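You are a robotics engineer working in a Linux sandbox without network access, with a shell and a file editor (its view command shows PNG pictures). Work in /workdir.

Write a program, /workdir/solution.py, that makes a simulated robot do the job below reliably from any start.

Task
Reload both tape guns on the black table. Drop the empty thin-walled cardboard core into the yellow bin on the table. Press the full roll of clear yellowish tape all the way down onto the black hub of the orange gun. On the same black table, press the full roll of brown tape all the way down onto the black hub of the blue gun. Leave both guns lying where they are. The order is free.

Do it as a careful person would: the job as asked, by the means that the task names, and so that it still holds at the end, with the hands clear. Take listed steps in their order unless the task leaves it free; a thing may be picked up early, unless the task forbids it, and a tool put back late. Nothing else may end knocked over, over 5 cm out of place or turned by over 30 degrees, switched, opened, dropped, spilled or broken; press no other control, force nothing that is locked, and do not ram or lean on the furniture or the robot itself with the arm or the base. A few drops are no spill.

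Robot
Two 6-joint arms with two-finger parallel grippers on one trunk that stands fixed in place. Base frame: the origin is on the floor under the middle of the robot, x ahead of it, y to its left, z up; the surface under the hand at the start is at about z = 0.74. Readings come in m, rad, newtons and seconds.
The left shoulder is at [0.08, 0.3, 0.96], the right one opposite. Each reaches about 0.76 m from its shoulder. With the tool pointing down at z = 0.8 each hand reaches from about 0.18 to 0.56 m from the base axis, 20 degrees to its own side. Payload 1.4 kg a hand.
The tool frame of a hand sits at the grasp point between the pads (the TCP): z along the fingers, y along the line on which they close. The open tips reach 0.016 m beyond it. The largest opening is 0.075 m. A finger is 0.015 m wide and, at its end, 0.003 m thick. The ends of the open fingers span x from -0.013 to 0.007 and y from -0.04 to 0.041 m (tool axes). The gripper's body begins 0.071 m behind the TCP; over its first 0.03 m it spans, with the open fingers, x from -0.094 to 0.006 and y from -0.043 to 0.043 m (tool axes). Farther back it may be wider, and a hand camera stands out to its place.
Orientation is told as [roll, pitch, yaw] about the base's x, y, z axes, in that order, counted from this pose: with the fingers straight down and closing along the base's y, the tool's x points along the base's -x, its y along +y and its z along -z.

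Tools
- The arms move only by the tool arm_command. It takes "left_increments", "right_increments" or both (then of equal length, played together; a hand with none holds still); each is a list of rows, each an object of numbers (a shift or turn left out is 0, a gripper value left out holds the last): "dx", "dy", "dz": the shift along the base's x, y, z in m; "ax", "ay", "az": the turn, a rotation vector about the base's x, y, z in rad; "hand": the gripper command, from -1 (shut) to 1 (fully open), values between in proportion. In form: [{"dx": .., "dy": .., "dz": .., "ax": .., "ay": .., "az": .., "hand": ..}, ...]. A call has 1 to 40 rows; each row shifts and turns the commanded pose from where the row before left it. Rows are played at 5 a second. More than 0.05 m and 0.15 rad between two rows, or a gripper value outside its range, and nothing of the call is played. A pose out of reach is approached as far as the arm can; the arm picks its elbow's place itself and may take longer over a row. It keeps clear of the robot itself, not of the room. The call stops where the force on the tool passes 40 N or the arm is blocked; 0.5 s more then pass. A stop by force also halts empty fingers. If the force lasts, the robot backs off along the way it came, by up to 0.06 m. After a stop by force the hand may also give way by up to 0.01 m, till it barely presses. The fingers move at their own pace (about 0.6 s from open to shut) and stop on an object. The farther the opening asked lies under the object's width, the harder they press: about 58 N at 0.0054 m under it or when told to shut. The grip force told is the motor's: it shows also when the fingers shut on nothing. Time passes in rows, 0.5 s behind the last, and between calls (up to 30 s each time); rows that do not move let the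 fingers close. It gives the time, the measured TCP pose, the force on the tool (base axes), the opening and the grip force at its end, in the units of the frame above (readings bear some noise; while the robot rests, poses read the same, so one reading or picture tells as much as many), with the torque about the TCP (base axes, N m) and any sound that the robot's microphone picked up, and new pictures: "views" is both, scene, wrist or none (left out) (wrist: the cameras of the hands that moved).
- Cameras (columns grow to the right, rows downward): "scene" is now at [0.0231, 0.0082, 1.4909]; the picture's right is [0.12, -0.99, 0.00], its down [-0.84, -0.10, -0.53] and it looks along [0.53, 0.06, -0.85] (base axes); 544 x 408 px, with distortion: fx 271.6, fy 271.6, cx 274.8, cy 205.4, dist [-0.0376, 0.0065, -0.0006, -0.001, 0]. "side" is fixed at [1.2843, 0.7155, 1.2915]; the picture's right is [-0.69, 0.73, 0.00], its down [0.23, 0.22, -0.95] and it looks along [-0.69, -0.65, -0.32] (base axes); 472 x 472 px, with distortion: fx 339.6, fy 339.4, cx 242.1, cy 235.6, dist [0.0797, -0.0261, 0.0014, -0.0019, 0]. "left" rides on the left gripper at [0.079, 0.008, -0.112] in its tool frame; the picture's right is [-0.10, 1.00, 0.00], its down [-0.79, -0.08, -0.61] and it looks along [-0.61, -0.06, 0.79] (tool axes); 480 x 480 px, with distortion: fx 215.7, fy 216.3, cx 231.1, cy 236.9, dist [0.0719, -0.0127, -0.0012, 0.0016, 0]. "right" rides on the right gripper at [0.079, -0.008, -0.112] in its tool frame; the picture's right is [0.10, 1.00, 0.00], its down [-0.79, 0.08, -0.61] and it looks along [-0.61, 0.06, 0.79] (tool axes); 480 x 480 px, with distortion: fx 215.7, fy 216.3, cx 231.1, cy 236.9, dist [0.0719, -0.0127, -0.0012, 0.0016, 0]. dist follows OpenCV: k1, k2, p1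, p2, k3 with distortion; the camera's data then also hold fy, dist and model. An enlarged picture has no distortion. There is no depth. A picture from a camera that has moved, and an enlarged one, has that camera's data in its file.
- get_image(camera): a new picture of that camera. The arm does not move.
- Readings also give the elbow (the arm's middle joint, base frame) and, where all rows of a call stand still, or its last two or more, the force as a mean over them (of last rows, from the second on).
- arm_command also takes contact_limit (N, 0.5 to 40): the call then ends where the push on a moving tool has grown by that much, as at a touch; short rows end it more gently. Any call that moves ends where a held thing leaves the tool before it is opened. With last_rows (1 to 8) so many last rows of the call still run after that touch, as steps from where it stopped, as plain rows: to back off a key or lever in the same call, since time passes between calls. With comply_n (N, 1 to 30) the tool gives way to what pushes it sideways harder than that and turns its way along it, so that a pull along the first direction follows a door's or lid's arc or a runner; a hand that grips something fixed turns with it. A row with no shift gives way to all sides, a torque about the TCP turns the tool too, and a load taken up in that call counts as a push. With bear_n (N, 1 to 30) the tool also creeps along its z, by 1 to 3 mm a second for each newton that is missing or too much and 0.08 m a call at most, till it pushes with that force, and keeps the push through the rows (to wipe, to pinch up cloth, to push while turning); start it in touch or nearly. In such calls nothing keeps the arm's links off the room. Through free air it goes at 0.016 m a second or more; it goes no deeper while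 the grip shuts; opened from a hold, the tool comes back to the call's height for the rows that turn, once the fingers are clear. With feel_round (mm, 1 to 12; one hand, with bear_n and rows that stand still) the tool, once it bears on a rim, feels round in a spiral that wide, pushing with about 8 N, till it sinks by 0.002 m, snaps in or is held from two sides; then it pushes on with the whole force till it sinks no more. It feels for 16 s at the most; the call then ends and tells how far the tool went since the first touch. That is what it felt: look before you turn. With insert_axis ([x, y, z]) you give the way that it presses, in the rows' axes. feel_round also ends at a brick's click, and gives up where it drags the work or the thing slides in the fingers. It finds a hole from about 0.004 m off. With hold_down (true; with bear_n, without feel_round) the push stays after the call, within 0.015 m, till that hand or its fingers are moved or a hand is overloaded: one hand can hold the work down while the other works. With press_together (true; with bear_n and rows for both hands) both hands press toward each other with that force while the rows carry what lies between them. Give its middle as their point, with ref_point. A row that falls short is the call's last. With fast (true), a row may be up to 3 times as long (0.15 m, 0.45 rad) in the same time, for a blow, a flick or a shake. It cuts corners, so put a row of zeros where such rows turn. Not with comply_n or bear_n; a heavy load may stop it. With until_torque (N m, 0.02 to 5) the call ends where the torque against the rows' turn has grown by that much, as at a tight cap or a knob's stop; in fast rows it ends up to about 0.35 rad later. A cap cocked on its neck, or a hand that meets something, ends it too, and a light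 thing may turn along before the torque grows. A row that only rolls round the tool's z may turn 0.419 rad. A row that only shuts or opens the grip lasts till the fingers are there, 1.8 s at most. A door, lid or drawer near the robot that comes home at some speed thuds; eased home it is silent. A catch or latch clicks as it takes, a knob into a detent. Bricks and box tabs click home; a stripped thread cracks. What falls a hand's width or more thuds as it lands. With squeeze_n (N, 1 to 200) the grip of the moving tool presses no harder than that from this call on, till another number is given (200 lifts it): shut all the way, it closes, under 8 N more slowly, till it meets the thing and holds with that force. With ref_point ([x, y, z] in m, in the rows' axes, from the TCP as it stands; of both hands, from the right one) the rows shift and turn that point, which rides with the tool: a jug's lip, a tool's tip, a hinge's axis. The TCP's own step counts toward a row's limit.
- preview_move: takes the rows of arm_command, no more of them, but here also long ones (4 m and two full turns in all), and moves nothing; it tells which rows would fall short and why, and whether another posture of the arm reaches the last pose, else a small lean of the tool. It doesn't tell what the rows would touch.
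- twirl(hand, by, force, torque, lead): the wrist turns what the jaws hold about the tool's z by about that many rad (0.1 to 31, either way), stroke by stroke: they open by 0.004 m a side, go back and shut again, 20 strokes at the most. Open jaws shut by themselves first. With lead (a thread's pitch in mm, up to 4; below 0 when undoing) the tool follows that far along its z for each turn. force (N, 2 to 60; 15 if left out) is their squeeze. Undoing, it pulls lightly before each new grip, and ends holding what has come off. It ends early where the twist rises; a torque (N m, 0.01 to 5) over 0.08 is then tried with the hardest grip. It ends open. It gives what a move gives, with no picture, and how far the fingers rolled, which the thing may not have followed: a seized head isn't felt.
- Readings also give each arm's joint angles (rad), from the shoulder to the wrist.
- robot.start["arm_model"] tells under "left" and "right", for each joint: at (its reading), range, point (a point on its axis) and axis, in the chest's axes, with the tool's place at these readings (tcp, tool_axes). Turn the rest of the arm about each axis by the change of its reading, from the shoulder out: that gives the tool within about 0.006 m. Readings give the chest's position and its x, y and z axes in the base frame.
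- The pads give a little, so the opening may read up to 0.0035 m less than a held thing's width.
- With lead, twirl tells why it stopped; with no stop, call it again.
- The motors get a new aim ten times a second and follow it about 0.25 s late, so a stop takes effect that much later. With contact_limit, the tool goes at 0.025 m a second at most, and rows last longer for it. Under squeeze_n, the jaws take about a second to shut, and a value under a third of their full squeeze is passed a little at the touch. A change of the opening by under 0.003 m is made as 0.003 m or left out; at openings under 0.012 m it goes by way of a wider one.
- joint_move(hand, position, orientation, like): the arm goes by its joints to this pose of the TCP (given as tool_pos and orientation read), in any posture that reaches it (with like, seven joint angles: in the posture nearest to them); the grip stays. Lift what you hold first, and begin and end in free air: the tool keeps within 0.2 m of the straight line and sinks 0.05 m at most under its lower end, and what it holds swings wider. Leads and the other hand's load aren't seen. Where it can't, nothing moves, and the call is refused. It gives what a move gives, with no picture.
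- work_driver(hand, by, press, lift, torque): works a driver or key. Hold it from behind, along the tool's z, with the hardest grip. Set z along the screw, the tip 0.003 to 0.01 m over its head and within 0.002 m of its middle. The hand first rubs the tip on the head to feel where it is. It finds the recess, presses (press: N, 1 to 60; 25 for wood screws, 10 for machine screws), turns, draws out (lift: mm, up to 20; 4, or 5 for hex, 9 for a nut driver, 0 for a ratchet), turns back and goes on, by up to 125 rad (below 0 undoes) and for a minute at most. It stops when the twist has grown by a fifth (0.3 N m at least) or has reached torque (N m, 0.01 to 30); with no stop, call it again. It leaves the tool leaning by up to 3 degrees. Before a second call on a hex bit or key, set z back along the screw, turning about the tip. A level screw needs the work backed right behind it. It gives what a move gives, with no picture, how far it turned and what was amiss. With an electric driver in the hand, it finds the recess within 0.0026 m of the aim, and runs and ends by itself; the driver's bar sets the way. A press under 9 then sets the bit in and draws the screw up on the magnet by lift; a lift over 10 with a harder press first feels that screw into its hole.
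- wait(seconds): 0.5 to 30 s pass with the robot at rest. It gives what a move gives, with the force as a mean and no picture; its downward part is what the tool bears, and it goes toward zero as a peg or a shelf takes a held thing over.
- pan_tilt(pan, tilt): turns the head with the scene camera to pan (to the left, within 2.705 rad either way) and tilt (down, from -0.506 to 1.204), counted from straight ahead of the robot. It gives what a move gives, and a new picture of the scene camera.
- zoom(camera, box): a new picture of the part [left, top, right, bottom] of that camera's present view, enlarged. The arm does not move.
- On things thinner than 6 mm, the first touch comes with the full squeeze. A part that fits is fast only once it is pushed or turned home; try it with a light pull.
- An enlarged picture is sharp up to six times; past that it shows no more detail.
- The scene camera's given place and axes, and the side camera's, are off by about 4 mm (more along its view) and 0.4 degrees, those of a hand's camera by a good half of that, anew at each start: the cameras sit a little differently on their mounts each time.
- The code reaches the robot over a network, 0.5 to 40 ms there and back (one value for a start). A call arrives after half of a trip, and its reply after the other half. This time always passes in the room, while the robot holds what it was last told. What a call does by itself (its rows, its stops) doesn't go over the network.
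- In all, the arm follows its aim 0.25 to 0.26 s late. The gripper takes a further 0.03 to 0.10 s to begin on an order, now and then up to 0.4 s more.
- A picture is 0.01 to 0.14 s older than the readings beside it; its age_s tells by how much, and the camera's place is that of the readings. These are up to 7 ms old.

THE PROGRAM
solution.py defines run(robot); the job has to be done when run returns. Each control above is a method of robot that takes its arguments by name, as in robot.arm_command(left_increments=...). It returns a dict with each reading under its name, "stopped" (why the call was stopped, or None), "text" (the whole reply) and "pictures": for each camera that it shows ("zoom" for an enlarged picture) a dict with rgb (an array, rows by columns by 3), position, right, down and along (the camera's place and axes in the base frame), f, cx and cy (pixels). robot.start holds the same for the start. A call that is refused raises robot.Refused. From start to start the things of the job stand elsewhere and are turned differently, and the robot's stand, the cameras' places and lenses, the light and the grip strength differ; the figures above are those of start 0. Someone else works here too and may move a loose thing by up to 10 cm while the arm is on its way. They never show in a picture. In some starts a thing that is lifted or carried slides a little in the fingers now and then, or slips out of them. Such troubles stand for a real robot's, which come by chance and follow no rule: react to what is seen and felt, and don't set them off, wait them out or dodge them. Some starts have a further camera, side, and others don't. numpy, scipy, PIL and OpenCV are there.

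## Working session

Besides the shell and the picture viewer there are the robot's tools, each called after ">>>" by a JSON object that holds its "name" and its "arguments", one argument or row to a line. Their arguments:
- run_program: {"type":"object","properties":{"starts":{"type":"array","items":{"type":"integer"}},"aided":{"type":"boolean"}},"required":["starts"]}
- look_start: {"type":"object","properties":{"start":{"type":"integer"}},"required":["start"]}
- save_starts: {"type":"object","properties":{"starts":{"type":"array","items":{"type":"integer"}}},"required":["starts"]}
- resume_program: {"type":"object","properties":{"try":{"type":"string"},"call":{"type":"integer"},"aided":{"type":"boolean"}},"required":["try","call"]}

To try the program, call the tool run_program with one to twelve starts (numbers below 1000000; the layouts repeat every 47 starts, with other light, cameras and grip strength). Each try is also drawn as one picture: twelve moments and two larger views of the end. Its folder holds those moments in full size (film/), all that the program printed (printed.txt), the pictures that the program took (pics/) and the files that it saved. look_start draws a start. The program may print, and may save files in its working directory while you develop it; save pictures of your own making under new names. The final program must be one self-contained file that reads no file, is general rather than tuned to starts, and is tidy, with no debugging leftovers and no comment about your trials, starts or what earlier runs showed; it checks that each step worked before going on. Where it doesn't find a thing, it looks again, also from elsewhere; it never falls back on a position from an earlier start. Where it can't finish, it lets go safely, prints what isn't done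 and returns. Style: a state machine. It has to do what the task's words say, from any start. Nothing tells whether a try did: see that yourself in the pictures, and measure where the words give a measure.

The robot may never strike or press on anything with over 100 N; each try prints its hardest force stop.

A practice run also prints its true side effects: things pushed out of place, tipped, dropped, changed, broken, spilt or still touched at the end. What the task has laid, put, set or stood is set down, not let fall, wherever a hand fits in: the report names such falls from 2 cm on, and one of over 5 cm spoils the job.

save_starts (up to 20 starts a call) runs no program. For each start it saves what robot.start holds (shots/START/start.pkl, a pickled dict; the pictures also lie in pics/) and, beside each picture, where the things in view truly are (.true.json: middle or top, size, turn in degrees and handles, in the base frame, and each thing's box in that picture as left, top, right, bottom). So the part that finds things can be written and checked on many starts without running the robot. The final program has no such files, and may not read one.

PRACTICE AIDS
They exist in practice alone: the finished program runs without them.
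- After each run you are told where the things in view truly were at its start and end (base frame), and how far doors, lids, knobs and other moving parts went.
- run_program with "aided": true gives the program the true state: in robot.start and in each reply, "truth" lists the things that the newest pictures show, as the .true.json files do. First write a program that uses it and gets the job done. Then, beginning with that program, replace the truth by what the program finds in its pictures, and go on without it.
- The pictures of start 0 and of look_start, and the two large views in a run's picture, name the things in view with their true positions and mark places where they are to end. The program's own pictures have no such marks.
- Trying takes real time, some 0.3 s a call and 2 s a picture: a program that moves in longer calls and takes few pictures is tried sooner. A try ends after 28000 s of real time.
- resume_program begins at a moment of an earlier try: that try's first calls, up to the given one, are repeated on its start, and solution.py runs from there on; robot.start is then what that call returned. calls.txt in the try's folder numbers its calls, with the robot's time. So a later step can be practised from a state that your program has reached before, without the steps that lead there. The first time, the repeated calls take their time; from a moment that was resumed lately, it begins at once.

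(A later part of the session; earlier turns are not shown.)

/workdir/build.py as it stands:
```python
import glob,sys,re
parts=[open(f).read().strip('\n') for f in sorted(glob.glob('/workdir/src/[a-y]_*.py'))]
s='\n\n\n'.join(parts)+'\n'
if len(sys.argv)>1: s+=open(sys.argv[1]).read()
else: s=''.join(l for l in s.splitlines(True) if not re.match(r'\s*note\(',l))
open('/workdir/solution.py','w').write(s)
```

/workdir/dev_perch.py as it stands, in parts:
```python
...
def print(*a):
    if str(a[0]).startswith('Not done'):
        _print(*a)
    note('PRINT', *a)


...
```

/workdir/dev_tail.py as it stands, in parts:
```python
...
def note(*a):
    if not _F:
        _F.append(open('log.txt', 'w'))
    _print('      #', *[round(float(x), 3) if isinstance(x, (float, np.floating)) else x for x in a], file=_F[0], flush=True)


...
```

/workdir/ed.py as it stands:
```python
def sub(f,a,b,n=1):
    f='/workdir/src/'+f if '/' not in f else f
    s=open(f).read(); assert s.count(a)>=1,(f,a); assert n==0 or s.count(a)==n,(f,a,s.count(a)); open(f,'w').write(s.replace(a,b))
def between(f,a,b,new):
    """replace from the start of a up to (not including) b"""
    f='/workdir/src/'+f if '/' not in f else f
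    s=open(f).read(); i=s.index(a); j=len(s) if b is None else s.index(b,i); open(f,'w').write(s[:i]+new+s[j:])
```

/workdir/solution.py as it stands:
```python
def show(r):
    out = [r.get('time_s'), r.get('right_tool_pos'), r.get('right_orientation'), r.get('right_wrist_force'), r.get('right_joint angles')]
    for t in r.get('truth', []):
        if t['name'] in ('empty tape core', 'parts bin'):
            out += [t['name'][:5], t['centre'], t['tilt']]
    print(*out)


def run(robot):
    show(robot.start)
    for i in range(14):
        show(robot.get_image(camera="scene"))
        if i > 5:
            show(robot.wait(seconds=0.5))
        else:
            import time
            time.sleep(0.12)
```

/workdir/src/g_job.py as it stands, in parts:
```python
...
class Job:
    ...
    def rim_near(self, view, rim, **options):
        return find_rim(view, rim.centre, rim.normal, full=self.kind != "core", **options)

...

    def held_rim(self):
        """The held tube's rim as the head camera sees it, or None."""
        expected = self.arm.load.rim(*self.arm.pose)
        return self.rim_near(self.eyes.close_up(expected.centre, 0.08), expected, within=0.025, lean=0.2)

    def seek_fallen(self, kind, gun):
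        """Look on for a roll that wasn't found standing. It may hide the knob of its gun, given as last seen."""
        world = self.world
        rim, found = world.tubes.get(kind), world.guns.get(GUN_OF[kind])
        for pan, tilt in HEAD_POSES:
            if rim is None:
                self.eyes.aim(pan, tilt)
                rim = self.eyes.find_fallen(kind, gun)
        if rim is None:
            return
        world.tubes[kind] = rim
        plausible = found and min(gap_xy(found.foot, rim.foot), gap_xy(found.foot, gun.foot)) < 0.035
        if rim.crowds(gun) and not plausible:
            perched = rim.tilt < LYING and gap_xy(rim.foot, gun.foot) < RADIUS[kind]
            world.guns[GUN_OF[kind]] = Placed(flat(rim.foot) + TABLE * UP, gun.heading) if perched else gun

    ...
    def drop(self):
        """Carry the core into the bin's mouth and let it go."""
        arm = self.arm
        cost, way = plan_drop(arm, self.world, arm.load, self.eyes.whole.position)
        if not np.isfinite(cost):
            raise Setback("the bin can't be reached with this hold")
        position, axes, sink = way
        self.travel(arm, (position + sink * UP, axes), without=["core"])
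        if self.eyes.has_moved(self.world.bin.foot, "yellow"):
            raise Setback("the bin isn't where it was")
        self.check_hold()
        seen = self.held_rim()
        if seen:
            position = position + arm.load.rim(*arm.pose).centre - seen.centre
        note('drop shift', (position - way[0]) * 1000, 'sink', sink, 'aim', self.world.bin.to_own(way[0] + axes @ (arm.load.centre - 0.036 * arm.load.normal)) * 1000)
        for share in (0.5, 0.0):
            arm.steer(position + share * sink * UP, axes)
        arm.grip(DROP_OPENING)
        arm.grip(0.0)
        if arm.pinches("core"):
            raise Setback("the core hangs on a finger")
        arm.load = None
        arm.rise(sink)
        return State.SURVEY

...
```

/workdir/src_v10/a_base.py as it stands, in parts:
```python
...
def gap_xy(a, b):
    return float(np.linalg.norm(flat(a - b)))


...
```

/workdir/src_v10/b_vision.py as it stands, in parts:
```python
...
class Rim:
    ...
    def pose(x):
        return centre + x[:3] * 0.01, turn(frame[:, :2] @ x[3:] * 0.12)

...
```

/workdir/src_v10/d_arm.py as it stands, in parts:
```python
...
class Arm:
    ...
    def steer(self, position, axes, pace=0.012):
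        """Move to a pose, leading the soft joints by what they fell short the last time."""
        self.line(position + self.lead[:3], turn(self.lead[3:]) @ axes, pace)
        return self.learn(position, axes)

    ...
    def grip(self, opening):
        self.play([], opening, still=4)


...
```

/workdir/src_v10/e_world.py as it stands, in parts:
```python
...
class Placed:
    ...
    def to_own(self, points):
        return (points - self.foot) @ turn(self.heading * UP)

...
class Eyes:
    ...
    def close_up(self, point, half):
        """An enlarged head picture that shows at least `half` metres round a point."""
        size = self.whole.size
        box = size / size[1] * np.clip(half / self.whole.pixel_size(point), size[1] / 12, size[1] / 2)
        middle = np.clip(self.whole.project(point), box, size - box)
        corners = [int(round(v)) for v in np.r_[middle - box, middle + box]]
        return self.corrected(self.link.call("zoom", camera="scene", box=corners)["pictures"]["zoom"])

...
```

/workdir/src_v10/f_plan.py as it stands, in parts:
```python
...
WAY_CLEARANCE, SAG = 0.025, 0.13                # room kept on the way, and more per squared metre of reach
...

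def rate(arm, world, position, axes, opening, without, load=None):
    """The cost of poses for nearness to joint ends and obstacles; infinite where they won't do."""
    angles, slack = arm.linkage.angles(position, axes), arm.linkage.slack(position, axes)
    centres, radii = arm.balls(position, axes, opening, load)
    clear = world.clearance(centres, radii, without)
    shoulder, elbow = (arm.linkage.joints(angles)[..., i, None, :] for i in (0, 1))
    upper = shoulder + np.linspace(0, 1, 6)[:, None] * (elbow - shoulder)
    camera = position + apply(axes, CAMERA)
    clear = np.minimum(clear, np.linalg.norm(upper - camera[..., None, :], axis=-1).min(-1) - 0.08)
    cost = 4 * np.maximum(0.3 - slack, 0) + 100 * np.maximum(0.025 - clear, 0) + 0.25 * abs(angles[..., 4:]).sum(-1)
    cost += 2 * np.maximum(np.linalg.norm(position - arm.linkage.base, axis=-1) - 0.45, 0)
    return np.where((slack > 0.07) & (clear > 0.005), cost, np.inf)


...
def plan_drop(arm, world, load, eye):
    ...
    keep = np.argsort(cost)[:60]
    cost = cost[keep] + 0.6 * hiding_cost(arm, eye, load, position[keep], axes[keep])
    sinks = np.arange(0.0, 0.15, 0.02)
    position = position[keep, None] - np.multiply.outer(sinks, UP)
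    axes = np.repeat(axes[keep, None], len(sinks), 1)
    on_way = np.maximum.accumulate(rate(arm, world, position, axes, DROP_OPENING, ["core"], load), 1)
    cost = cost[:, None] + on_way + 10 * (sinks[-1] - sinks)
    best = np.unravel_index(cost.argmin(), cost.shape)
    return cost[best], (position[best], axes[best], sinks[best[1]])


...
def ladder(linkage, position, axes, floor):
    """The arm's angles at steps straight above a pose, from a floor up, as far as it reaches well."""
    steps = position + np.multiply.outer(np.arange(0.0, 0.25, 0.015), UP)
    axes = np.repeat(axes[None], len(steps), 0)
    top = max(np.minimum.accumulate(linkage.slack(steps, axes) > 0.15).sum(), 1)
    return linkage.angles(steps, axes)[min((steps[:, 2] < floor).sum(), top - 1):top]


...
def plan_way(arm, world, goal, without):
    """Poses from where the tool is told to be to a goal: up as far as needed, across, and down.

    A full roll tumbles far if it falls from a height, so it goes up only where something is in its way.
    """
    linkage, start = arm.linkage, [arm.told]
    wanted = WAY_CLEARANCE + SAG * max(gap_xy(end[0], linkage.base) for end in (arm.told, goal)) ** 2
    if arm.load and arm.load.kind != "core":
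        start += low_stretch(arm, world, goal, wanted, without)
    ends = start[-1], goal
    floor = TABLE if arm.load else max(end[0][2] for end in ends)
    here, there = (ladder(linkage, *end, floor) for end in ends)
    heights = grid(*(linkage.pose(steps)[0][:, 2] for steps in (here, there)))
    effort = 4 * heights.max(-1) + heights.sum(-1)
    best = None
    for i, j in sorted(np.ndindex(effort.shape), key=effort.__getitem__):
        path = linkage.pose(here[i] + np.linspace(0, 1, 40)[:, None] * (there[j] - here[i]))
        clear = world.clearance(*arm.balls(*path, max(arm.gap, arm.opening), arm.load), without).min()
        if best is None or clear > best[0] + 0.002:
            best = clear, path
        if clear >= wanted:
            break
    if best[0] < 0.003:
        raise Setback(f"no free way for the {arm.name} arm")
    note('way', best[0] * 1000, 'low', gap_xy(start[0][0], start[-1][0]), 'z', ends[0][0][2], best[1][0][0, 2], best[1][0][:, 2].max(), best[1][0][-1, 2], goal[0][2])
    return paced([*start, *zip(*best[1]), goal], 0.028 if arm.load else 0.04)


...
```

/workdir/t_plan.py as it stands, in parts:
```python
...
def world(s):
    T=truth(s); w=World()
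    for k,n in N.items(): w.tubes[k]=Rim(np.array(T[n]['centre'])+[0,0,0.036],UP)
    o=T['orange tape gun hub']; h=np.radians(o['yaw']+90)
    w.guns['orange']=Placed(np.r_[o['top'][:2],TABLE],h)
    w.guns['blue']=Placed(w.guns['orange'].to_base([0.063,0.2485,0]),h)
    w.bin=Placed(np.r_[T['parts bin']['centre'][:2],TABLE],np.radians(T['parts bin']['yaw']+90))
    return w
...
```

>>> {"name": "resume_program", "arguments": {
  "try": "042_start581218",
  "call": 39,
  "aided": true
}}

```text
start 581218: the program ran to its end; ended at 74 s after 22 calls; force stops 0; side effects: spent core is still touched; picture: runs/044_start581218/film.png
truly, at the start (base frame, m): empty tape core middle [0.252, -0.164, 0.776], turned -144.0 degrees; parts bin middle [0.736, -0.426, 0.802], turned -71.0 degrees; clear tape roll middle [0.45, -0.379, 0.776], turned -90.0 degrees; orange tape gun hub top [0.447, -0.178, 0.746], turned -90.0 degrees; brown tape stock roll middle [0.449, 0.332, 0.776], turned -148.0 degrees; blue tape gun hub top [0.51, 0.07, 0.747], turned -90.0 degrees; orange gun wiper middle [0.446, -0.296, 0.782], turned to 0.0 degrees (shut -20.0, open 50.0); orange gun brake knob middle [0.447, -0.178, 0.823], turned to 0.0 degrees (shut 0.0, open 180.0); orange gun roller middle [0.511, -0.276, 0.782], turned to -0.0 degrees (shut 0.0, open 360.0); orange gun hub middle [0.447, -0.179, 0.777], turned to -0.0 degrees (shut 0.0, open 360.0); orange gun tape guide middle [0.538, -0.258, 0.786], turned to -0.2 degrees (shut 0.0, open 38.0); orange gun hub spring middle [0.465, -0.147, 0.778], slid to -0.0 (shut 0.0, open 0.004); orange tape gun middle [0.537, -0.216, 0.782], turned -90.0 degrees; blue gun hub spring middle [0.528, 0.101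, 0.778], slid to -0.0 (shut 0.0, open 0.004); blue gun brake knob middle [0.51, 0.07, 0.823], turned to 0.0 degrees (shut 0.0, open 180.0); blue gun hub middle [0.51, 0.07, 0.777], turned to -0.1 degrees (shut 0.0, open 360.0)
truly, at the end (base frame, m): empty tape core middle [0.677, -0.411, 0.905], turned 124.0 degrees; parts bin middle [0.738, -0.429, 0.802], turned -71.0 degrees; clear tape roll middle [0.45, -0.379, 0.776], turned -90.0 degrees; orange tape gun hub top [0.447, -0.178, 0.746], turned -90.0 degrees; brown tape stock roll middle [0.449, 0.332, 0.776], turned -148.0 degrees; blue tape gun hub top [0.51, 0.07, 0.747], turned -90.0 degrees; orange gun tape guide middle [0.538, -0.258, 0.786], turned to -0.2 degrees (shut 0.0, open 38.0); orange gun roller middle [0.511, -0.276, 0.782], turned to -0.0 degrees (shut 0.0, open 360.0); orange gun wiper middle [0.446, -0.296, 0.782], turned to 0.0 degrees (shut -20.0, open 50.0); orange tape gun middle [0.537, -0.216, 0.782], turned -90.0 degrees; orange gun brake knob middle [0.447, -0.178, 0.823], turned to 0.0 degrees (shut 0.0, open 180.0); orange gun hub middle [0.447, -0.179, 0.777], turned to -0.0 degrees (shut 0.0, open 360.0); orange gun hub spring middle [0.465, -0.147, 0.778], slid to -0.0 (shut 0.0, open 0.004); blue gun wiper middle [0.509, -0.048, 0.782], turned to -0.0 degrees (shut -20.0, open 50.0)
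truly, parts that move: orange gun wiper turns from -20 (shut) to 50 (open) degrees: 0 at the start, 0 to 0 on the way, 0 at the end; orange gun brake knob turns from 0 (shut) to 180 (open) degrees: 0 at the start, 0 to 0 on the way, 0 at the end; orange gun roller turns from 0 (shut) to 360 (open) degrees: -0 at the start, -0 to -0 on the way, -0 at the end; orange gun hub turns from 0 (shut) to 360 (open) degrees: -0 at the start, -0 to -0 on the way, -0 at the end; orange gun tape guide turns from 0 (shut) to 38 (open) degrees: -0.2 at the start, -0.2 to -0.2 on the way, -0.2 at the end; orange gun hub spring slides from 0 (shut) to 4 (open) mm: -0 at the start, -0 to -0 on the way, -0 at the end; blue gun hub spring slides from 0 (shut) to 4 (open) mm: -0 at the start, -0 to -0 on the way, -0 at the end; blue gun brake knob turns from 0 (shut) to 180 (open) degrees: 0 at the start, 0 to 0 on the way, 0 at the end
e None None None None empty [0.675, -0.393, 0.903] 4 parts [0.738, -0.429, 0.802] 0
None None None None None empty [0.676, -0.398, 0.903] 4 parts [0.738, -0.429, 0.802] 0
None None None None None empty [0.676, -0.399, 0.903] 4 parts [0.738, -0.429, 0.802] 0
None None None None None empty [0.676, -0.402, 0.903] 3 parts [0.738, -0.429, 0.802] 0
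None None None None None empty [0.676, -0.405, 0.903] 3 parts [0.738, -0.429, 0.802] 0
67.0 [0.6735, -0.4591, 0.9785] [0.031, -0.877, -0.503] [-9.0, 2.1, -2.8] [-0.218, 0.937, 0.0, 0.67, 0.67, 1.758, 0.183] empty [0.677, -0.41, 0.906] 4 parts [0.738, -0.429, 0.802] 0
None None None None None empty [0.677, -0.41, 0.906] 4 parts [0.738, -0.429, 0.802] 0
68.0 [0.6735, -0.4592, 0.9785] [0.031, -0.877, -0.503] [-9.4, 2.9, -2.2] [-0.218, 0.939, 0.0, 0.67, 0.67, 1.758, 0.183] empty [0.677, -0.41, 0.906] 4 parts [0.738, -0.429, 0.802] 0
None None None None None empty [0.677, -0.41, 0.906] 4 parts [0.738, -0.429, 0.802] 0
69.1 [0.6735, -0.4593, 0.9785] [0.031, -0.877, -0.503] [-8.9, 1.9, -2.5] [-0.218, 0.939, 0.0, 0.67, 0.67, 1.758, 0.183] empty [0.677, -0.411, 0.906] 4 parts [0.738, -0.429, 0.802] 0
None None None None None empty [0.677, -0.411, 0.906] 4 parts [0.738, -0.429, 0.802] 0
70.2 [0.6735, -0.4594, 0.9785] [0.031, -0.877, -0.503] [-9.3, 3.0, -3.3] [-0.218, 0.939, 0.0, 0.67, 0.67, 1.758, 0.183] empty [0.677, -0.411, 0.906] 4 parts [0.738, -0.429, 0.802] 0
None None None None None empty [0.677, -0.411, 0.906] 4 parts [0.738, -0.429, 0.802] 0
71.2 [0.6735, -0.4595, 0.9785] [0.031, -0.877, -0.503] [-9.2, 2.2, -2.9] [-0.218, 0.939, 0.0, 0.67, 0.672, 1.758, 0.183] empty [0.677, -0.411, 0.906] 4 parts [0.738, -0.429, 0.802] 0
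None None None None None empty [0.677, -0.411, 0.906] 4 parts [0.738, -0.429, 0.802] 0
72.3 [0.6735, -0.4596, 0.9785] [0.031, -0.877, -0.503] [-8.2, 2.4, -2.3] [-0.218, 0.939, 0.0, 0.668, 0.672, 1.758, 0.183] empty [0.677, -0.411, 0.906] 4 parts [0.738, -0.429, 0.802] 0
None None None None None empty [0.677, -0.411, 0.906] 4 parts [0.738, -0.429, 0.802] 0
73.3 [0.6735, -0.4598, 0.9789] [0.031, -0.877, -0.503] [-7.9, 1.7, -1.7] [-0.218, 0.939, 0.0, 0.668, 0.672, 1.758, 0.183] empty [0.677, -0.411, 0.906] 4 parts [0.738, -0.429, 0.802] 0
None None None None None empty [0.677, -0.411, 0.906] 4 parts [0.738, -0.429, 0.802] 0
74.3 [0.6735, -0.4598, 0.9789] [0.031, -0.877, -0.503] [-8.0, 2.2, -2.3] [-0.218, 0.939, 0.0, 0.668, 0.672, 1.758, 0.183] empty [0.677, -0.411, 0.905] 4 parts [0.738, -0.429, 0.802] 0
```

```bash
cd /workdir; cp solution_v10.py.bak solution.py; grep -h "drop shift" runs/*/log.txt | sed 's/ *# //' | tail -90; ls runs/*/log.txt | wc -l
```

```text
drop shift [-2.5  5.6  2.5] sink 0.08 aim [-18.6   0.  124.6]
drop shift [-15.1   1.6  17.4] sink 0.04 aim [ 39.9   0.7 164.4]
drop shift [  6.6 -11.3  -5.7] sink 0.04 aim [-19.4  -4.2 164.6]
drop shift [-7.9 -9.8  9.1] sink 0.06 aim [-20.5   0.1 145.4]
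drop shift [-2.6 -8.5  3.8] sink 0.1 aim [ 40.   0. 105.]
drop shift [ 6.2 -5.8 -8.2] sink 0.04 aim [-18.9   1.2 165.5]
drop shift [ 1.8  1.4 -1.7] sink 0.12 aim [-4.5  0.6 85.1]
drop shift [-6.5 -5.   9. ] sink 0.06 aim [-15.9   1.8 146.3]
drop shift [ -5.8 -11.1  40.3] sink 0.08 aim [-20.3   0.7 124.2]
drop shift [-2.2 -2.9  5. ] sink 0.04 aim [ 24.2  -1.6 165.6]
drop shift [ 3.3  4.4 -5.3] sink 0.04 aim [-35.   -0.3 165.2]
drop shift [-13.8   0.5  16.9] sink 0.04 aim [ 40.5  -0.3 166. ]
drop shift [ 2.  -5.9  4.3] sink 0.1 aim [ 10.   0. 105.]
drop shift [-0.5 -2.1 -3. ] sink 0.04 aim [ 39.1   0.2 166.9]
drop shift [ 2.1  9.1 -4.1] sink 0.06 aim [-19.9   0.3 145.5]
drop shift [ 6.5 -7.6 -4.4] sink 0.06 aim [ 24.1  -0.9 145.9]
drop shift [ 17.3   0.9 -25. ] sink 0.06 aim [ 39.6  -0.8 144.8]
drop shift [-10.8  -1.1   8.1] sink 0.06 aim [ 23.8  -0.6 145.7]
drop shift [-6.9 -0.6 -2.4] sink 0.1 aim [-36.    0.5 104.4]
drop shift [  5.8   4.2 -10.3] sink 0.06 aim [-19.3  -0.5 145.3]
drop shift [ 3.9 -3.5 -2.2] sink 0.1 aim [-20.    0.4 104.8]
drop shift [  2.4 -16.6   6.6] sink 0.06 aim [ 26.1  -0.3 144.6]
drop shift [  3.7   2.2 -13. ] sink 0.06 aim [ 25.8   0.1 144.8]
drop shift [ 4.4 -1.8 -2.8] sink 0.04 aim [-34.   -1.1 167.4]
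drop shift [ 1.2 -3.6 17.7] sink 0.08 aim [-20.6  -0.8 125. ]
drop shift [-1.1  0.  -8.2] sink 0.04 aim [ 31.4  -2.8 165.9]
drop shift [-7.3 -2.4 -0. ] sink 0.08 aim [ 31.5  -0.2 124.3]
drop shift [ 3.8 -1.4 -8.1] sink 0.06 aim [-14.8   0.6 144.6]
drop shift [-11.5  -2.1  15.9] sink 0.1 aim [-14.9  -2.1 104.5]
drop shift [  0.8 -13.1  15.8] sink 0.06 aim [ 30.3  -0.2 145. ]
drop shift [-1.2 -6.3 10. ] sink 0.06 aim [ 14.5  -0.2 144.9]
drop shift [ 3.3 -6.7 -7.5] sink 0.04 aim [ 30.1   0.1 165.2]
drop shift [-0.6 -0.9  0.3] sink 0.04 aim [-30.3   0.5 164.5]
drop shift [ 1.7  2.9 -7.4] sink 0.1 aim [ 29.6  -2.7 105.7]
drop shift [ 2.8 -5.6  9.9] sink 0.06 aim [ 14.2   0.5 145.4]
drop shift [-0.8 -5.2  5.8] sink 0.06 aim [-14.5  -0.2 145.1]
drop shift [-4.6 -8.9  7. ] sink 0.08 aim [ 29.5   0.  124.4]
drop shift [-3.5 -3.8 15.8] sink 0.06 aim [ 30.3  -0.3 145.4]
drop shift [-10.   -1.8  -0.4] sink 0.08 aim [ 30.2   0.5 125.2]
drop shift [-9.5  0.5  1.3] sink 0.1 aim [ 30.1   0.  104.7]
drop shift [-3.1  0.1 -4.9] sink 0.06 aim [ 31.   -0.1 144.8]
drop shift [-3.4  2.1 -0.2] sink 0.08 aim [ 29.1  -0.  125.2]
drop shift [-1.  -3.9  9.8] sink 0.04 aim [ 30.2   0.3 164.8]
drop shift [-2.4 -6.  -3.7] sink 0.06 aim [ 31.   -0.1 144.6]
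drop shift [-1.2  4.  -4.7] sink 0.08 aim [-30.4  -0.2 124.5]
drop shift [-2.4 -4.2  1.6] sink 0.04 aim [ 15.4   0.8 164.4]
drop shift [-4.5 -7.1 -1.4] sink 0.1 aim [-28.5  -0.5 105.7]
drop shift [ 0.4 -0.5 -0.3] sink 0.08 aim [-31.3   0.2 124.9]
drop shift [4.1 2.5 0.8] sink 0.1 aim [-27.9  -0.9 105.1]
drop shift [-3.4  7.6 -3. ] sink 0.08 aim [-29.3  -0.6 125.3]
drop shift [-0.7 -2.9  4.5] sink 0.08 aim [ 30.   0. 125.]
drop shift [-3.7  0.8 -0.8] sink 0.1 aim [-26.   -2.3 105. ]
drop shift [-1.   5.5 -4.3] sink 0.08 aim [-29.9   0.2 124.7]
drop shift [ 0.4 -0.4 -0.7] sink 0.08 aim [-30.9   0.2 125.1]
drop shift [1.9 3.2 1. ] sink 0.1 aim [-30.5   0.5 105.4]
drop shift [  8.4  -6.2 -10.4] sink 0.04 aim [-29.9   1.4 165. ]
drop shift [ 2.9  3.2 -9.9] sink 0.06 aim [ 31.4  -0.  143.6]
drop shift [-1.8 -6.3  0.6] sink 0.06 aim [-15.1  -0.  144.5]
drop shift [-1.  -3.1  4.9] sink 0.08 aim [ 30.  -0. 125.]
drop shift [-2.  -4.1  1.3] sink 0.04 aim [ 14.9   0.5 164.5]
drop shift [  8.1  -6.5 -10.5] sink 0.04 aim [-29.1   1.3 166.4]
drop shift [ 3.1 -7.2 -2.7] sink 0.04 aim [ 29.2  -0.5 165.9]
drop shift [-1.  -6.3 -0. ] sink 0.06 aim [-15.4   0.4 145. ]
drop shift [-2.9 -3.7  1.5] sink 0.04 aim [ 15.4   0.3 164.8]
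drop shift [-0.8 -6.3 -0.1] sink 0.06 aim [-15.6   0.2 144.6]
drop shift [2.3 5.4 2.5] sink 0.1 aim [-28.3  -1.2 105.7]
drop shift [ 8.2 -6.7 -9.8] sink 0.04 aim [-28.3   2.9 167.2]
drop shift [ 3.6  2.9 -9.1] sink 0.06 aim [ 31.1  -0.5 144.7]
drop shift [ 4.  -0.7  3.9] sink 0.08 aim [ 23.8  -1.1 126.6]
drop shift [  7.4  -7.1 -10.1] sink 0.04 aim [-27.    2.2 167. ]
drop shift [ 3.6  3.3 -8.9] sink 0.06 aim [ 30.8  -0.1 144.8]
drop shift [ 1.2  8.5 -3.9] sink 0.06 aim [-29.8   0.4 145.5]
drop shift [ 3.6 -1.2 -7.9] sink 0.06 aim [-15.1   0.7 145. ]
drop shift [-1.1 -4.9  4.9] sink 0.06 aim [-15.1   0.  144.8]
drop shift [4.2 3.3 4.8] sink 0.08 aim [ 28.7  -0.2 125.6]
drop shift [ 1.8  3.7 -7.7] sink 0.08 aim [ 29.1  -0.4 125.4]
drop shift [ 1.6  8.5 -4.2] sink 0.06 aim [-29.9   0.3 145.2]
drop shift [ 4.3 -1.7 -8.4] sink 0.06 aim [-15.1   0.6 144.7]
drop shift [ 0.5 -4.8  3.4] sink 0.04 aim [ 30.4  -1.8 166.4]
drop shift [ 1.9  2.8 -8.5] sink 0.08 aim [ 30.9  -0.7 125.4]
drop shift [ 4.3 -0.9 -2.2] sink 0.0 aim [-28.1  -0.4 205.2]
drop shift [ 6.3 -8.3 -6.8] sink 0.08 aim [ 29.1   1.6 126.2]
drop shift [-3.1 -5.8 -0.6] sink 0.08 aim [ 30.9   0.2 124.6]
drop shift [-2.3  1.3  0.8] sink 0.12 aim [ 1.3 -0.8 85.3]
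drop shift [-1.3  6.6 -3. ] sink 0.08 aim [-27.8  -0.7 125.3]
drop shift [0.2 4.2 0.8] sink 0.1 aim [-27.5  -0.4 105.1]
drop shift [ -0.3 -13.3  15.7] sink 0.06 aim [ 30.5   0.1 145. ]
drop shift [-0.9 -4.9  5.4] sink 0.06 aim [  0.1  -3.3 147.7]
drop shift [-10.2   2.9   3.1] sink 0.08 aim [ 28.6   1.2 126.2]
drop shift [-5.4  2.8  2.2] sink 0.12 aim [ 0.3  0.5 85.9]
116
```

```bash
cd /workdir; grep -l "40.3\] sink" runs/*/log.txt; grep -l "25. \] sink" runs/*/log.txt; for f in $(grep -l "40.3\] sink" runs/*/log.txt); do grep -B14 -A14 "40.3\] sink" $f | cut -c1-200; done; python3 build.py dev_tail.py; cat ed.py
```

```text
runs/014_start16/log.txt
runs/015_start22/log.txt
      #    TRUE core [0.254, -0.164, 0.796] t0 yNone
      # 20 arm_command r n3 t30.1 pos[0.2862, -0.1633, 0.8826] gap 0.0051 F[0.0, -0.5, -2.2]
      #    TRUE core [0.252, -0.164, 0.824] t0 yNone
      # 21 get_image right
      # load [-2.8 40.6 -1.6] [-37.2  -0.4 -43.5] depth 19.436 0.778
      # cpu 0.086
      # ===== DROP core
      # 22 arm_command r n30 t36.8 pos[0.6867, -0.4622, 0.9773] gap 0.0051 F[4.6, -0.7, 0.8]
      #    TRUE core [0.702, -0.411, 0.905] t9 yNone
      # 23 get_image scene
      # new paint yellow 0 3373
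      # 24 get_image right
      # load [-1.8 41.2 -1.8] [-37.1  -0.2 -43.7] depth 19.036 0.756
      # 25 zoom scene
      # drop shift [ -5.8 -11.1  40.3] sink 0.08 aim [-20.3   0.7 124.2]
      # 26 arm_command r n3 t38.5 pos[0.6822, -0.4799, 0.9734] gap 0.0051 F[7.5, -1.3, 0.5]
      #    TRUE core [0.699, -0.428, 0.901] t9 yNone
      # 27 arm_command r n5 t40.1 pos[0.6819, -0.4795, 0.935] gap 0.0051 F[3.7, -1.3, 0.9]
      #    TRUE core [0.7, -0.428, 0.864] t9 yNone
      # 28 arm_command r n4 t41.6 pos[0.6821, -0.4797, 0.9332] gap 0.0300 F[4.2, -1.1, 0.3]
      #    TRUE core [0.715, -0.429, 0.78] t0 yNone
      # 29 arm_command r n4 t43.1 pos[0.682, -0.4795, 0.9333] gap 0.0000 F[4.9, -1.2, -0.8]
      # 30 arm_command r n2 t44.0 pos[0.6809, -0.479, 0.9376] gap 0.0000 F[-2.5, 0.5, -1.9]
      # 31 arm_command r n3 t45.1 pos[0.6826, -0.479, 0.9522] gap 0.0000 F[0.4, -0.6, -1.2]
      # 32 arm_command r n6 t46.8 pos[0.6816, -0.4797, 1.0294] gap 0.0000 F[-10.0, 3.9, -3.9]
      # cpu 0.721
      # ===== SURVEY core
      # 33 arm_command r n23 t52.0 pos[0.0917, -0.5573, 0.9753] gap 0.0000 F[-0.1, -3.4, 0.9]
      # 34 get_image scene
def sub(f,a,b,n=1):
    f='/workdir/src/'+f if '/' not in f else f
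    s=open(f).read(); assert s.count(a)>=1,(f,a); assert n==0 or s.count(a)==n,(f,a,s.count(a)); open(f,'w').write(s.replace(a,b))
def between(f,a,b,new):
    """replace from the start of a up to (not including) b"""
    f='/workdir/src/'+f if '/' not in f else f
    s=open(f).read(); i=s.index(a); j=len(s) if b is None else s.index(b,i); open(f,'w').write(s[:i]+new+s[j:])
```

>>> {"name": "run_program", "arguments": {
  "starts": [581218],
  "aided": true
}}

```text
start 581218: the program ran to its end; ended at 244 s after 190 calls; force stops 0; side effects: none; picture: runs/045_start581218/film.png
truly, at the start (base frame, m): empty tape core middle [0.252, -0.164, 0.776], turned -144.0 degrees; parts bin middle [0.736, -0.426, 0.802], turned -71.0 degrees; clear tape roll middle [0.45, -0.379, 0.776], turned -90.0 degrees; orange tape gun hub top [0.447, -0.178, 0.746], turned -90.0 degrees; brown tape stock roll middle [0.449, 0.332, 0.776], turned -148.0 degrees; blue tape gun hub top [0.51, 0.07, 0.747], turned -90.0 degrees; orange gun wiper middle [0.446, -0.296, 0.782], turned to 0.0 degrees (shut -20.0, open 50.0); orange gun brake knob middle [0.447, -0.178, 0.823], turned to 0.0 degrees (shut 0.0, open 180.0); orange gun roller middle [0.511, -0.276, 0.782], turned to -0.0 degrees (shut 0.0, open 360.0); orange gun hub middle [0.447, -0.179, 0.777], turned to -0.0 degrees (shut 0.0, open 360.0); orange gun tape guide middle [0.538, -0.258, 0.786], turned to -0.2 degrees (shut 0.0, open 38.0); orange gun hub spring middle [0.465, -0.147, 0.778], slid to -0.0 (shut 0.0, open 0.004); orange tape gun middle [0.537, -0.216, 0.782], turned -90.0 degrees; blue gun hub spring middle [0.528, 0.101, 0.778], slid to -0.0 (shut 0.0, open 0.004); blue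 gun brake knob middle [0.51, 0.07, 0.823], turned to 0.0 degrees (shut 0.0, open 180.0); blue gun hub middle [0.51, 0.07, 0.777], turned to -0.1 degrees (shut 0.0, open 360.0)
truly, at the end (base frame, m): empty tape core middle [0.719, -0.423, 0.78], turned 154.0 degrees; parts bin middle [0.736, -0.426, 0.802], turned -71.0 degrees; clear tape roll middle [0.449, -0.177, 0.782], turned -107.0 degrees; orange tape gun hub top [0.449, -0.177, 0.746], turned -91.0 degrees; brown tape stock roll middle [0.509, 0.07, 0.782], turned -178.0 degrees; blue tape gun hub top [0.509, 0.069, 0.746], turned -90.0 degrees; orange gun wiper middle [0.446, -0.295, 0.782], turned to 0.0 degrees (shut -20.0, open 50.0)
truly, parts that move: orange gun wiper turns from -20 (shut) to 50 (open) degrees: 0 at the start, 0 to 0 on the way, 0 at the end; orange gun brake knob turns from 0 (shut) to 180 (open) degrees: 0 at the start, 0 to 0 on the way, 0 at the end; orange gun roller turns from 0 (shut) to 360 (open) degrees: -0 at the start, -0 to -0 on the way, -0 at the end; orange gun hub turns from 0 (shut) to 360 (open) degrees: -0 at the start, -19.4 to 0.7 on the way, -19.4 at the end; orange gun tape guide turns from 0 (shut) to 38 (open) degrees: -0.2 at the start, -0.2 to -0.2 on the way, -0.2 at the end; orange gun hub spring slides from 0 (shut) to 4 (open) mm: -0 at the start, -0 to 2.9 on the way, 2.1 at the end; blue gun hub spring slides from 0 (shut) to 4 (open) mm: -0 at the start, -0 to 2 on the way, 1.6 at the end; blue gun brake knob turns from 0 (shut) to 180 (open) degrees: 0 at the start, 0 to 0 on the way, 0 at the end
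```

```bash
cd /workdir; cp solution_v10.py.bak solution.py; sed -n '1,110p' runs/045_start581218/log.txt | cut -c1-190
```

```text
      #    TRUE core [0.252, -0.164, 0.776] t0 yNone | bin [0.736, -0.426, 0.802] t0 y-71.0 | clear [0.45, -0.379, 0.776] t0 yNone | Ohub [0.447, -0.178, 0.746] tNone y-90.0 | brown [0.449, 
      # ===== SURVEY None
      # way 127.062 low 0.0 z 0.885 0.975 0.978 0.975 0.975
      # 1 arm_command l n19 t4.4 pos[0.0913, 0.5586, 0.9733] gap 0.0749 F[2.3, 6.4, 2.6]
      # way 127.062 low 0.0 z 0.887 0.977 0.979 0.975 0.975
      # 2 arm_command r n19 t8.7 pos[0.0904, -0.5587, 0.975] gap 0.0749 F[2.5, -4.5, 1.5]
      # 3 pan_tilt {'pan': 0.0, 'tilt': 0.95}
      # 4 zoom scene
      # 5 zoom scene
      # 6 zoom scene
      # 7 zoom scene
      # 8 zoom scene
      # world {'core': ([246.2, -161.5, 813.1], np.float64(0.1)), 'clear': ([443.8, -376.8, 811.8], np.float64(0.1)), 'brown': ([444.9, 334.1, 811.6], np.float64(0.2))} {'orange': [441.5, -1
      # cpu 2.626
      # ===== CHOOSE None
      # 9 pan_tilt {'pan': -0.5283909872030939, 'tilt': 0.95}
      # 10 zoom scene
      # errand core right pitch 35 side 1 yaw 70 cost 2.554 bin None
      # cpu 1.528
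      # ===== APPROACH core
      # way 95.544 low 0.0 z 0.975 0.975 0.989 0.989 0.884
      # 11 arm_command r n33 t22.6 pos[0.283, -0.1791, 0.8869] gap 0.0294 F[-0.1, 0.2, 2.2]
      #    TRUE core [0.298, -0.128, 0.776] t0 yNone
      # 12 get_image right
      # SETBACK the core tube isn't where it was
      # PRINT Setback in APPROACH: the core tube isn't where it was.
      # ===== RECOVER core
      # 13 arm_command r n2 t26.0 pos[0.2833, -0.1802, 0.8871] gap 0.0294 F[0.8, 0.9, 0.7]
      # 14 arm_command r n2 t26.9 pos[0.2809, -0.1796, 0.8928] gap 0.0294 F[-2.9, -0.6, -3.2]
      # 15 arm_command r n2 t27.9 pos[0.2833, -0.1806, 0.907] gap 0.0294 F[-1.3, -0.2, -1.6]
      # 16 arm_command r n4 t29.2 pos[0.2836, -0.1806, 0.946] gap 0.0294 F[0.5, 1.2, -1.6]
      # cpu 0.018
      # ===== SURVEY core
      # way 91.89 low 0.0 z 0.951 0.981 0.981 0.975 0.975
      # 17 arm_command r n31 t35.9 pos[0.0937, -0.5582, 0.9754] gap 0.0294 F[0.0, 1.0, -0.3]
      # 18 get_image scene
      # 19 zoom scene
      # core patch 0
      # 20 pan_tilt {'pan': 0.0, 'tilt': 0.95}
      # 21 zoom scene
      # 22 zoom scene
      # 23 zoom scene
      # 24 zoom scene
      # 25 zoom scene
      # world {'core': ([292.3, -125.8, 812.5], np.float64(0.3)), 'clear': ([443.9, -376.9, 811.8], np.float64(0.1)), 'brown': ([444.4, 333.5, 812.2], np.float64(0.2))} {'orange': [441.5, -1
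      # cpu 2.274
      # ===== CHOOSE core
      # 26 pan_tilt {'pan': -0.5248959796627396, 'tilt': 0.95}
      # 27 zoom scene
      # errand core right pitch 40 side 1 yaw 50 cost 2.382 bin None
      # cpu 1.6
      # ===== APPROACH core
      # way 91.98 low 0.0 z 0.975 0.975 0.989 0.989 0.884
      # 28 arm_command r n31 t49.5 pos[0.3194, -0.1536, 0.8871] gap 0.0294 F[-0.3, 0.9, 2.3]
      # 29 get_image right
      # bias [ 6.2 20.9 23.9] [ 1.9 -9.3 -0. ] 1.0
      # 30 arm_command r n4 t50.9 pos[0.3268, -0.1327, 0.8744] gap 0.0294 F[1.1, -1.1, 2.3]
      # 31 get_image right
      # bias [-4.6  3.8  6.7] [ 3.  -9.1 -0. ] 0.967
      # 32 arm_command r n4 t52.4 pos[0.3212, -0.1287, 0.8406] gap 0.0294 F[0.1, -0.9, 3.4]
      # 33 get_image right
      # bias [ 0.6  2.5 -0.3] [ 3.4 -8.7 -0. ] 0.556
      # miss [ 1.2  2.2 -0.9] [ 0.5 -0.8 -4.5 -2.5 -0.7 11.1]
      # cpu 1.228
      # ===== GRASP core
      # 34 arm_command r n4 t55.0 pos[0.3212, -0.1288, 0.8401] gap 0.0049 F[-0.3, -1.3, 2.0]
      #    TRUE core [0.298, -0.125, 0.776] t0 yNone
      # 35 arm_command r n2 t55.9 pos[0.317, -0.1315, 0.8417] gap 0.0049 F[1.3, 0.5, -2.7]
      #    TRUE core [0.292, -0.128, 0.778] t1 yNone
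      # 36 arm_command r n3 t57.0 pos[0.322, -0.1285, 0.8603] gap 0.0049 F[1.9, -0.4, -3.7]
      #    TRUE core [0.298, -0.125, 0.795] t0 yNone
      # 37 arm_command r n3 t58.2 pos[0.3223, -0.1292, 0.8899] gap 0.0049 F[0.9, -0.4, -3.2]
      #    TRUE core [0.298, -0.125, 0.825] t0 yNone
      # 38 get_image right
      # load [-6.7 40.8  0.3] [-36.8  -0.1 -43.9] depth 20.745 0.744
      # cpu 0.1
      # ===== DROP core
      # way 82.014 low 0.0 z 0.894 0.939 1.029 1.018 0.973
      # 39 arm_command r n29 t64.7 pos[0.681, -0.4669, 0.9571] gap 0.0049 F[8.9, -1.8, -0.2]
      #    TRUE core [0.695, -0.416, 0.884] t7 yNone
      # 40 get_image scene
      # new paint yellow 0 3954
      # 41 get_image right
      # load [-4.4 38.7 -2.5] [-36.9   0.2 -43.8] depth 21.599 0.7
      # 42 zoom scene
      # drop shift [0. 0. 0.] sink 0.08 aim [-34.3  -0.3 124.4]
      # 43 arm_command r n4 t67.7 pos[0.6817, -0.4683, 0.9352] gap 0.0049 F[7.4, -2.0, 0.6]
      #    TRUE core [0.7, -0.418, 0.863] t10 yNone
      # 44 arm_command r n5 t69.2 pos[0.6844, -0.4712, 0.9168] gap 0.0049 F[1.2, 1.2, 1.7]
      #    TRUE core [0.706, -0.421, 0.846] t12 yNone
      # 45 arm_command r n4 t70.7 pos[0.6843, -0.4719, 0.9167] gap 0.0297 F[-1.0, 1.5, 1.8]
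      #    TRUE core [0.719, -0.423, 0.78] t0 yNone
      # 46 arm_command r n4 t72.3 pos[0.6842, -0.4719, 0.9154] gap 0.0000 F[-0.6, 0.9, 1.8]
      # 47 arm_command r n2 t73.2 pos[0.6819, -0.471, 0.914] gap 0.0000 F[-2.0, -0.1, -0.4]
      # 48 arm_command r n3 t74.3 pos[0.6829, -0.4711, 0.927] gap 0.0000 F[-0.4, 0.8, -2.2]
      # 49 arm_command r n6 t76.1 pos[0.6864, -0.4728, 0.9999] gap 0.0000 F[-2.3, 1.4, -2.0]
      # cpu 1.692
      # ===== SURVEY core
      # way 111.676 low 0.0 z 1.007 1.007 1.007 0.99 0.975
      # 50 arm_command r n23 t81.2 pos[0.0898, -0.5576, 0.9757] gap 0.0000 F[0.9, -3.4, 2.6]
      # 51 get_image scene
      # 52 zoom scene
      # core patch 3832
      # 53 pan_tilt {'pan': 0.0, 'tilt': 0.95}
      # 54 zoom scene
      # 55 zoom scene
      # 56 zoom scene
      # 57 zoom scene
      # world {'clear': ([444.0, -376.9, 811.8], np.float64(0.1)), 'brown': ([444.3, 333.5, 812.2], np.float64(0.1))} {'orange': [441.5, -176.0], 'blue': [505.5, 72.0]} ([0.731, -0.424], 377
      # cpu 1.926
```

```bash
cd /workdir; cat > /tmp/t2.py <<'E'
import glob,re
import numpy as np
out=[];sk=[]
for f in sorted(glob.glob('/workdir/runs/0[1-4]*/log.txt')):
    L=open(f).read().split('\n'); first=False
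    for l in L:
        if '===== ALIGN' in l: first=True; kind=l.split()[-1]
        m=re.search(r'# align \[([^\]]*)\] \[([^\]]*)\] (\S+)',l)
        if m and first:
            first=False
            v=np.array(m.group(1).split(),float)-[0,0,140]
            out.append((np.linalg.norm(v),v,m.group(2),m.group(3),kind,f.split('/')[-2]))
        if "doesn't see" in l and 'SETBACK' in l: print(f,l)
out.sort(key=lambda o:-o[0])
for o in out[:15]: print(o)
print(len(out),np.percentile([o[0] for o in out],[50,90,99]))
E
python3 /tmp/t2.py; grep -l "drop shift \[0. 0. 0.\]" runs/*/log.txt; grep -h "doesn't see\|hangs on a finger" runs/*/printed.txt | sort | uniq -c; cat t_mount.py | head -60; ls; ls shots | wc -l
```

```text
/workdir/runs/012_start14/log.txt       # SETBACK the head camera doesn't see the held clear roll
(np.float64(55.47089326845205), array([ -4.5, -11.4, -54.1]), '-6.6  4.2', '0.732', 'brown', '031_start108')
(np.float64(52.25026315723204), array([-24.4, -11.3, -44.8]), '6.  4.6', '0.759', 'brown', '041_start14')
(np.float64(51.88246331854338), array([-24.7, -11.7, -44.1]), '6.1 4.2', '0.763', 'brown', '026_start108')
(np.float64(50.636745551032405), array([-27.6,  -9.4, -41.4]), '5.7 1.3', '0.781', 'brown', '013_start11')
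(np.float64(49.35878847783847), array([-17.1,  -6.8, -45.8]), '-0.6  1. ', '0.758', 'brown', '025_start9129')
(np.float64(49.24906090475229), array([-22.3,  -4.3, -43.7]), '5.5 4.2', '0.803', 'brown', '025_start1001')
(np.float64(48.70657039866388), array([-26.4,  -1.6, -40.9]), '5.8 4.5', '0.781', 'brown', '025_start1001')
(np.float64(46.81847925766064), array([-29.9,  -1.4, -36. ]), ' 5.7 -0. ', '0.795', 'brown', '024_start9129')
(np.float64(45.91328783696501), array([-17.9,  -3.9, -42.1]), ' 4.1 -0. ', '0.821', 'brown', '025_start58')
(np.float64(45.15860936742848), array([-22.7, -10.5, -37.6]), '5.1 4.2', '0.781', 'brown', '025_start108')
(np.float64(44.83190827970631), array([-21.5,  -9.8, -38.1]), '5.5 4.1', '0.789', 'brown', '014_start14')
(np.float64(43.21446517081983), array([-30.2,   3.6, -30.7]), '5.4 0.6', '0.749', 'brown', '026_start105')
(np.float64(42.78761503052022), array([-19.8,  -5.7, -37.5]), '2.5 3.5', '0.812', 'brown', '025_start105')
(np.float64(42.738858197195675), array([-11.9,  -2. , -41. ]), ' 1.9 -0.4', '0.826', 'brown', '025_start58')
(np.float64(40.98877895229376), array([-17.8,  -3. , -36.8]), '0.6 1. ', '0.771', 'brown', '024_start9129')
217 [18.0803761  34.43800113 51.68314848]
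runs/045_start581218/log.txt
      1 Setback in DROP: the core hangs on a finger.
import glob,re,numpy as np
rows=[]
for d in sorted(glob.glob('runs/0*/log.txt')):
    L=[l.strip()[2:].strip() for l in open(d)]
    T={}; depth=None; st=None
    for i,l in enumerate(L):
        if l.startswith('TRUE'):
            for p in l[5:].split(' | '):
                m=re.match(r'(\w+) (\[.*\]) t',p)
                if m: T[m[1]]=np.array(eval(m[2]))
        m=re.search(r'^load .* depth ([\d.]+)',l)
        if m: depth=float(m[1])
        m=re.match(r'===== (\w+) (\w+)',l)
        if m:
            if st and m[1]=='SURVEY' and 'before' in st:
                k=st['k']; hub='Ohub' if k=='clear' else 'Bhub'
                if k in T and hub in T:
                    rows.append((d[5:-8],k,st['depth'],st['left'],(st['before']-.776)*1000,(T[k][2]-.776)*1000,np.linalg.norm((T[hub]-st['hub'])[:2])*1000))
            st=dict(k=m[2],depth=depth) if m[1]=='MOUNT' else None
        if st and l.startswith('mount left'):
            k=st['k']; hub='Ohub' if k=='clear' else 'Bhub'
            if k in T and hub in T: st.update(left=float(l.split()[-1]),before=T[k][2],hub=T[hub])
print(len(rows))
for r in rows[-70:]:
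    if r[2]: print('%-18s %-5s depth %.1f left %5.1f foot before %.0f after %.0f  tip-hubtop %.1f gun shift %.1f'%(*r[:6],r[4]-r[2],r[6]))
build.py
cal.py
camerr.pkl
d_.py
dev.py
dev_lay.py
dev_perch.py
dev_resume.py
dev_spill.py
dev_tail.py
ed.py
exp_head.py
fin.py
hand_best.pkl
jerr.py
kin.py
lg.sh
mont.py
pics
runs
shots
sl.sh
solution.py
solution_v10.py.bak
solution_v6.py.bak
solution_v9.py.bak
src
src_v10
src_v2
src_v3
src_v4
src_v5
src_v6
src_v7
src_v8
src_v9
start0
summ.py
t_bin.py
t_cost.py
t_fall.py
t_far.py
t_geo.py
t_hand.py
t_held.py
t_lag.py
t_lying.py
t_mount.py
t_perch.py
t_plan.py
t_plate.py
t_push.py
t_rad.py
t_rim.py
t_roll.py
t_roll2.py
t_sag.py
t_scale.py
t_see.py
t_show.py
t_things.py
t_told.py
t_yaw.py
tab.py
tl.sh
v
47
```

```bash
cd /workdir; cat > /tmp/e.py <<'E'
import sys; sys.path.insert(0,'/workdir')
from ed import *
between('g_job.py','    def held_rim(self):','    def seek_fallen','''    def held_rim(self):
        """The held tube's rim as the head camera sees it, or None; it may hang well under what the arm reads."""
        expected = self.arm.load.rim(*self.arm.pose)
        for within, least in ((0.025, 0.4), (0.05, 0.5)):
            view = self.eyes.close_up(expected.centre, 0.03 + 2 * within)
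            rim = self.rim_near(view, expected, within=within, least=least, lean=0.2)
            note('held', within, rim and ((rim.centre - expected.centre) * 1000, rim.support))
            if rim:
                return rim
        return None

''')
between('g_job.py','        seen = self.held_rim()\n        if seen:\n            position = position + arm.load','        arm.grip(DROP_OPENING)','''        error = np.zeros(3)
        for share in (0.8, 0.4, 0.0):
            seen = self.held_rim()
            if seen:
                error = arm.load.rim(*arm.pose).centre - seen.centre
            note('drop shift', error * 1000, 'sink', sink, 'aim', self.world.bin.to_own(way[0] + axes @ (arm.load.centre - 0.036 * arm.load.normal)) * 1000)
            arm.steer(position + error + share * sink * UP, axes)
''')
sub('g_job.py','"""Carry the core into the bin\'s mouth and let it go."""','"""Carry the core into the bin\'s mouth, guided by the head camera, and let it go."""')
sub('f_plan.py','''    return cost[best], (position[best], axes[best], sinks[best[1]])
''','''    top, position, axes = position[best[0], 0], position[best], axes[best]
    floor = top[2] + max(room_under(arm.linkage, top) - 0.05, 0.0)
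    hover = arm.linkage.pose(ladder(arm.linkage, top, axes, floor)[0])[0]
    return cost[best], (position, axes, hover[2] - position[2])
''')
sub('f_plan.py','''    wanted = WAY_CLEARANCE + SAG * max(gap_xy(end[0], linkage.base) for end in (arm.told, goal)) ** 2
''','''    wanted = max(room_under(linkage, end[0]) for end in (arm.told, goal))
''')
sub('f_plan.py','''def rate(arm, world,''','''def room_under(linkage, position):
    """The room to keep on the way for a hand that is this far out."""
    return WAY_CLEARANCE + SAG * gap_xy(position, linkage.base) ** 2


def rate(arm, world,''')
E
python3 /tmp/e.py; python3 build.py dev_tail.py; python3 -c "import solution"; cat t_plan.py | head -50; cat lg.sh tl.sh
```

```text
from solution import *
from dev import truth
from builtins import print
import pickle,time,sys
np.set_printoptions(suppress=True,linewidth=200,precision=3)
class R: pass
N={'core':'empty tape core','clear':'clear tape roll','brown':'brown tape stock roll'}
def world(s):
    T=truth(s); w=World()
    for k,n in N.items(): w.tubes[k]=Rim(np.array(T[n]['centre'])+[0,0,0.036],UP)
    o=T['orange tape gun hub']; h=np.radians(o['yaw']+90)
    w.guns['orange']=Placed(np.r_[o['top'][:2],TABLE],h)
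    w.guns['blue']=Placed(w.guns['orange'].to_base([0.063,0.2485,0]),h)
    w.bin=Placed(np.r_[T['parts bin']['centre'][:2],TABLE],np.radians(T['parts bin']['yaw']+90))
    return w
def setup(s):
    r=R(); r.start=pickle.load(open(f'shots/{s}/start.pkl','rb')); L=Link(r)
    return [Arm(L,'left'),Arm(L,'right')],world(s)
if __name__=='__main__':
  for s in map(int,sys.argv[1:]):
    arms,w=setup(s)
    line='%2d'%s
    for k in N:
        t=time.time(); e=plan_errand(arms,w,k,np.array([0.023,0,1.49]),True)
        if e is None: line+=' | %s NONE'%k; continue
        line+=' | %s %s p%2.0f s%+d c%.1f %s'%(k,e.arm.name[0],np.degrees(np.arctan2(-e.load.normal[0], -e.load.normal[2])),np.sign(e.load.centre[1]),e.cost,'' if e.spot is None else e.spot)
        if k=='core':
            c,(p,Q,sink)=plan_drop(e.arm,w,e.load,np.array([0.023,0,1.49])); del w.tubes['core']; line+=' pitch%.0f sink%.2f'%(np.degrees(np.arccos(-Q[2,2])),sink)
        else:
            seat=Rim(w.guns[GUN_OF[k]].foot+0.078*UP,UP); line+=' pr%.1f'%min(plan_press(a,w,k,seat)[0] for a in arms)
        line+=' %.0fs'%(time.time()-t) if time.time()-t>2 else ''
    print(line)
#!/bin/bash
# lg.sh run from to
sed -n "${2:-1},${3:-\$}p" runs/$1/log.txt | grep -v 'zoom scene\|get_image\|cpu' | sed 's/^ *# //; s/np.float64//g; s/arm_command //' | cut -c1-${4:-170}
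for d in runs/$1_start*; do echo "--- $d"; grep -E "HACK|fallen|# tip |SETBACK|TRUE|errand|=====" $d/log.txt | sed 's/^ *# *//' | awk '/^=====/{st=$2; next} /^TRUE/{if(st=="TIP"||$0~/hub/)print; next} /^fallen/{if($NF>0.95)print; next} {print}' | cut -c1-150 | uniq; done
```

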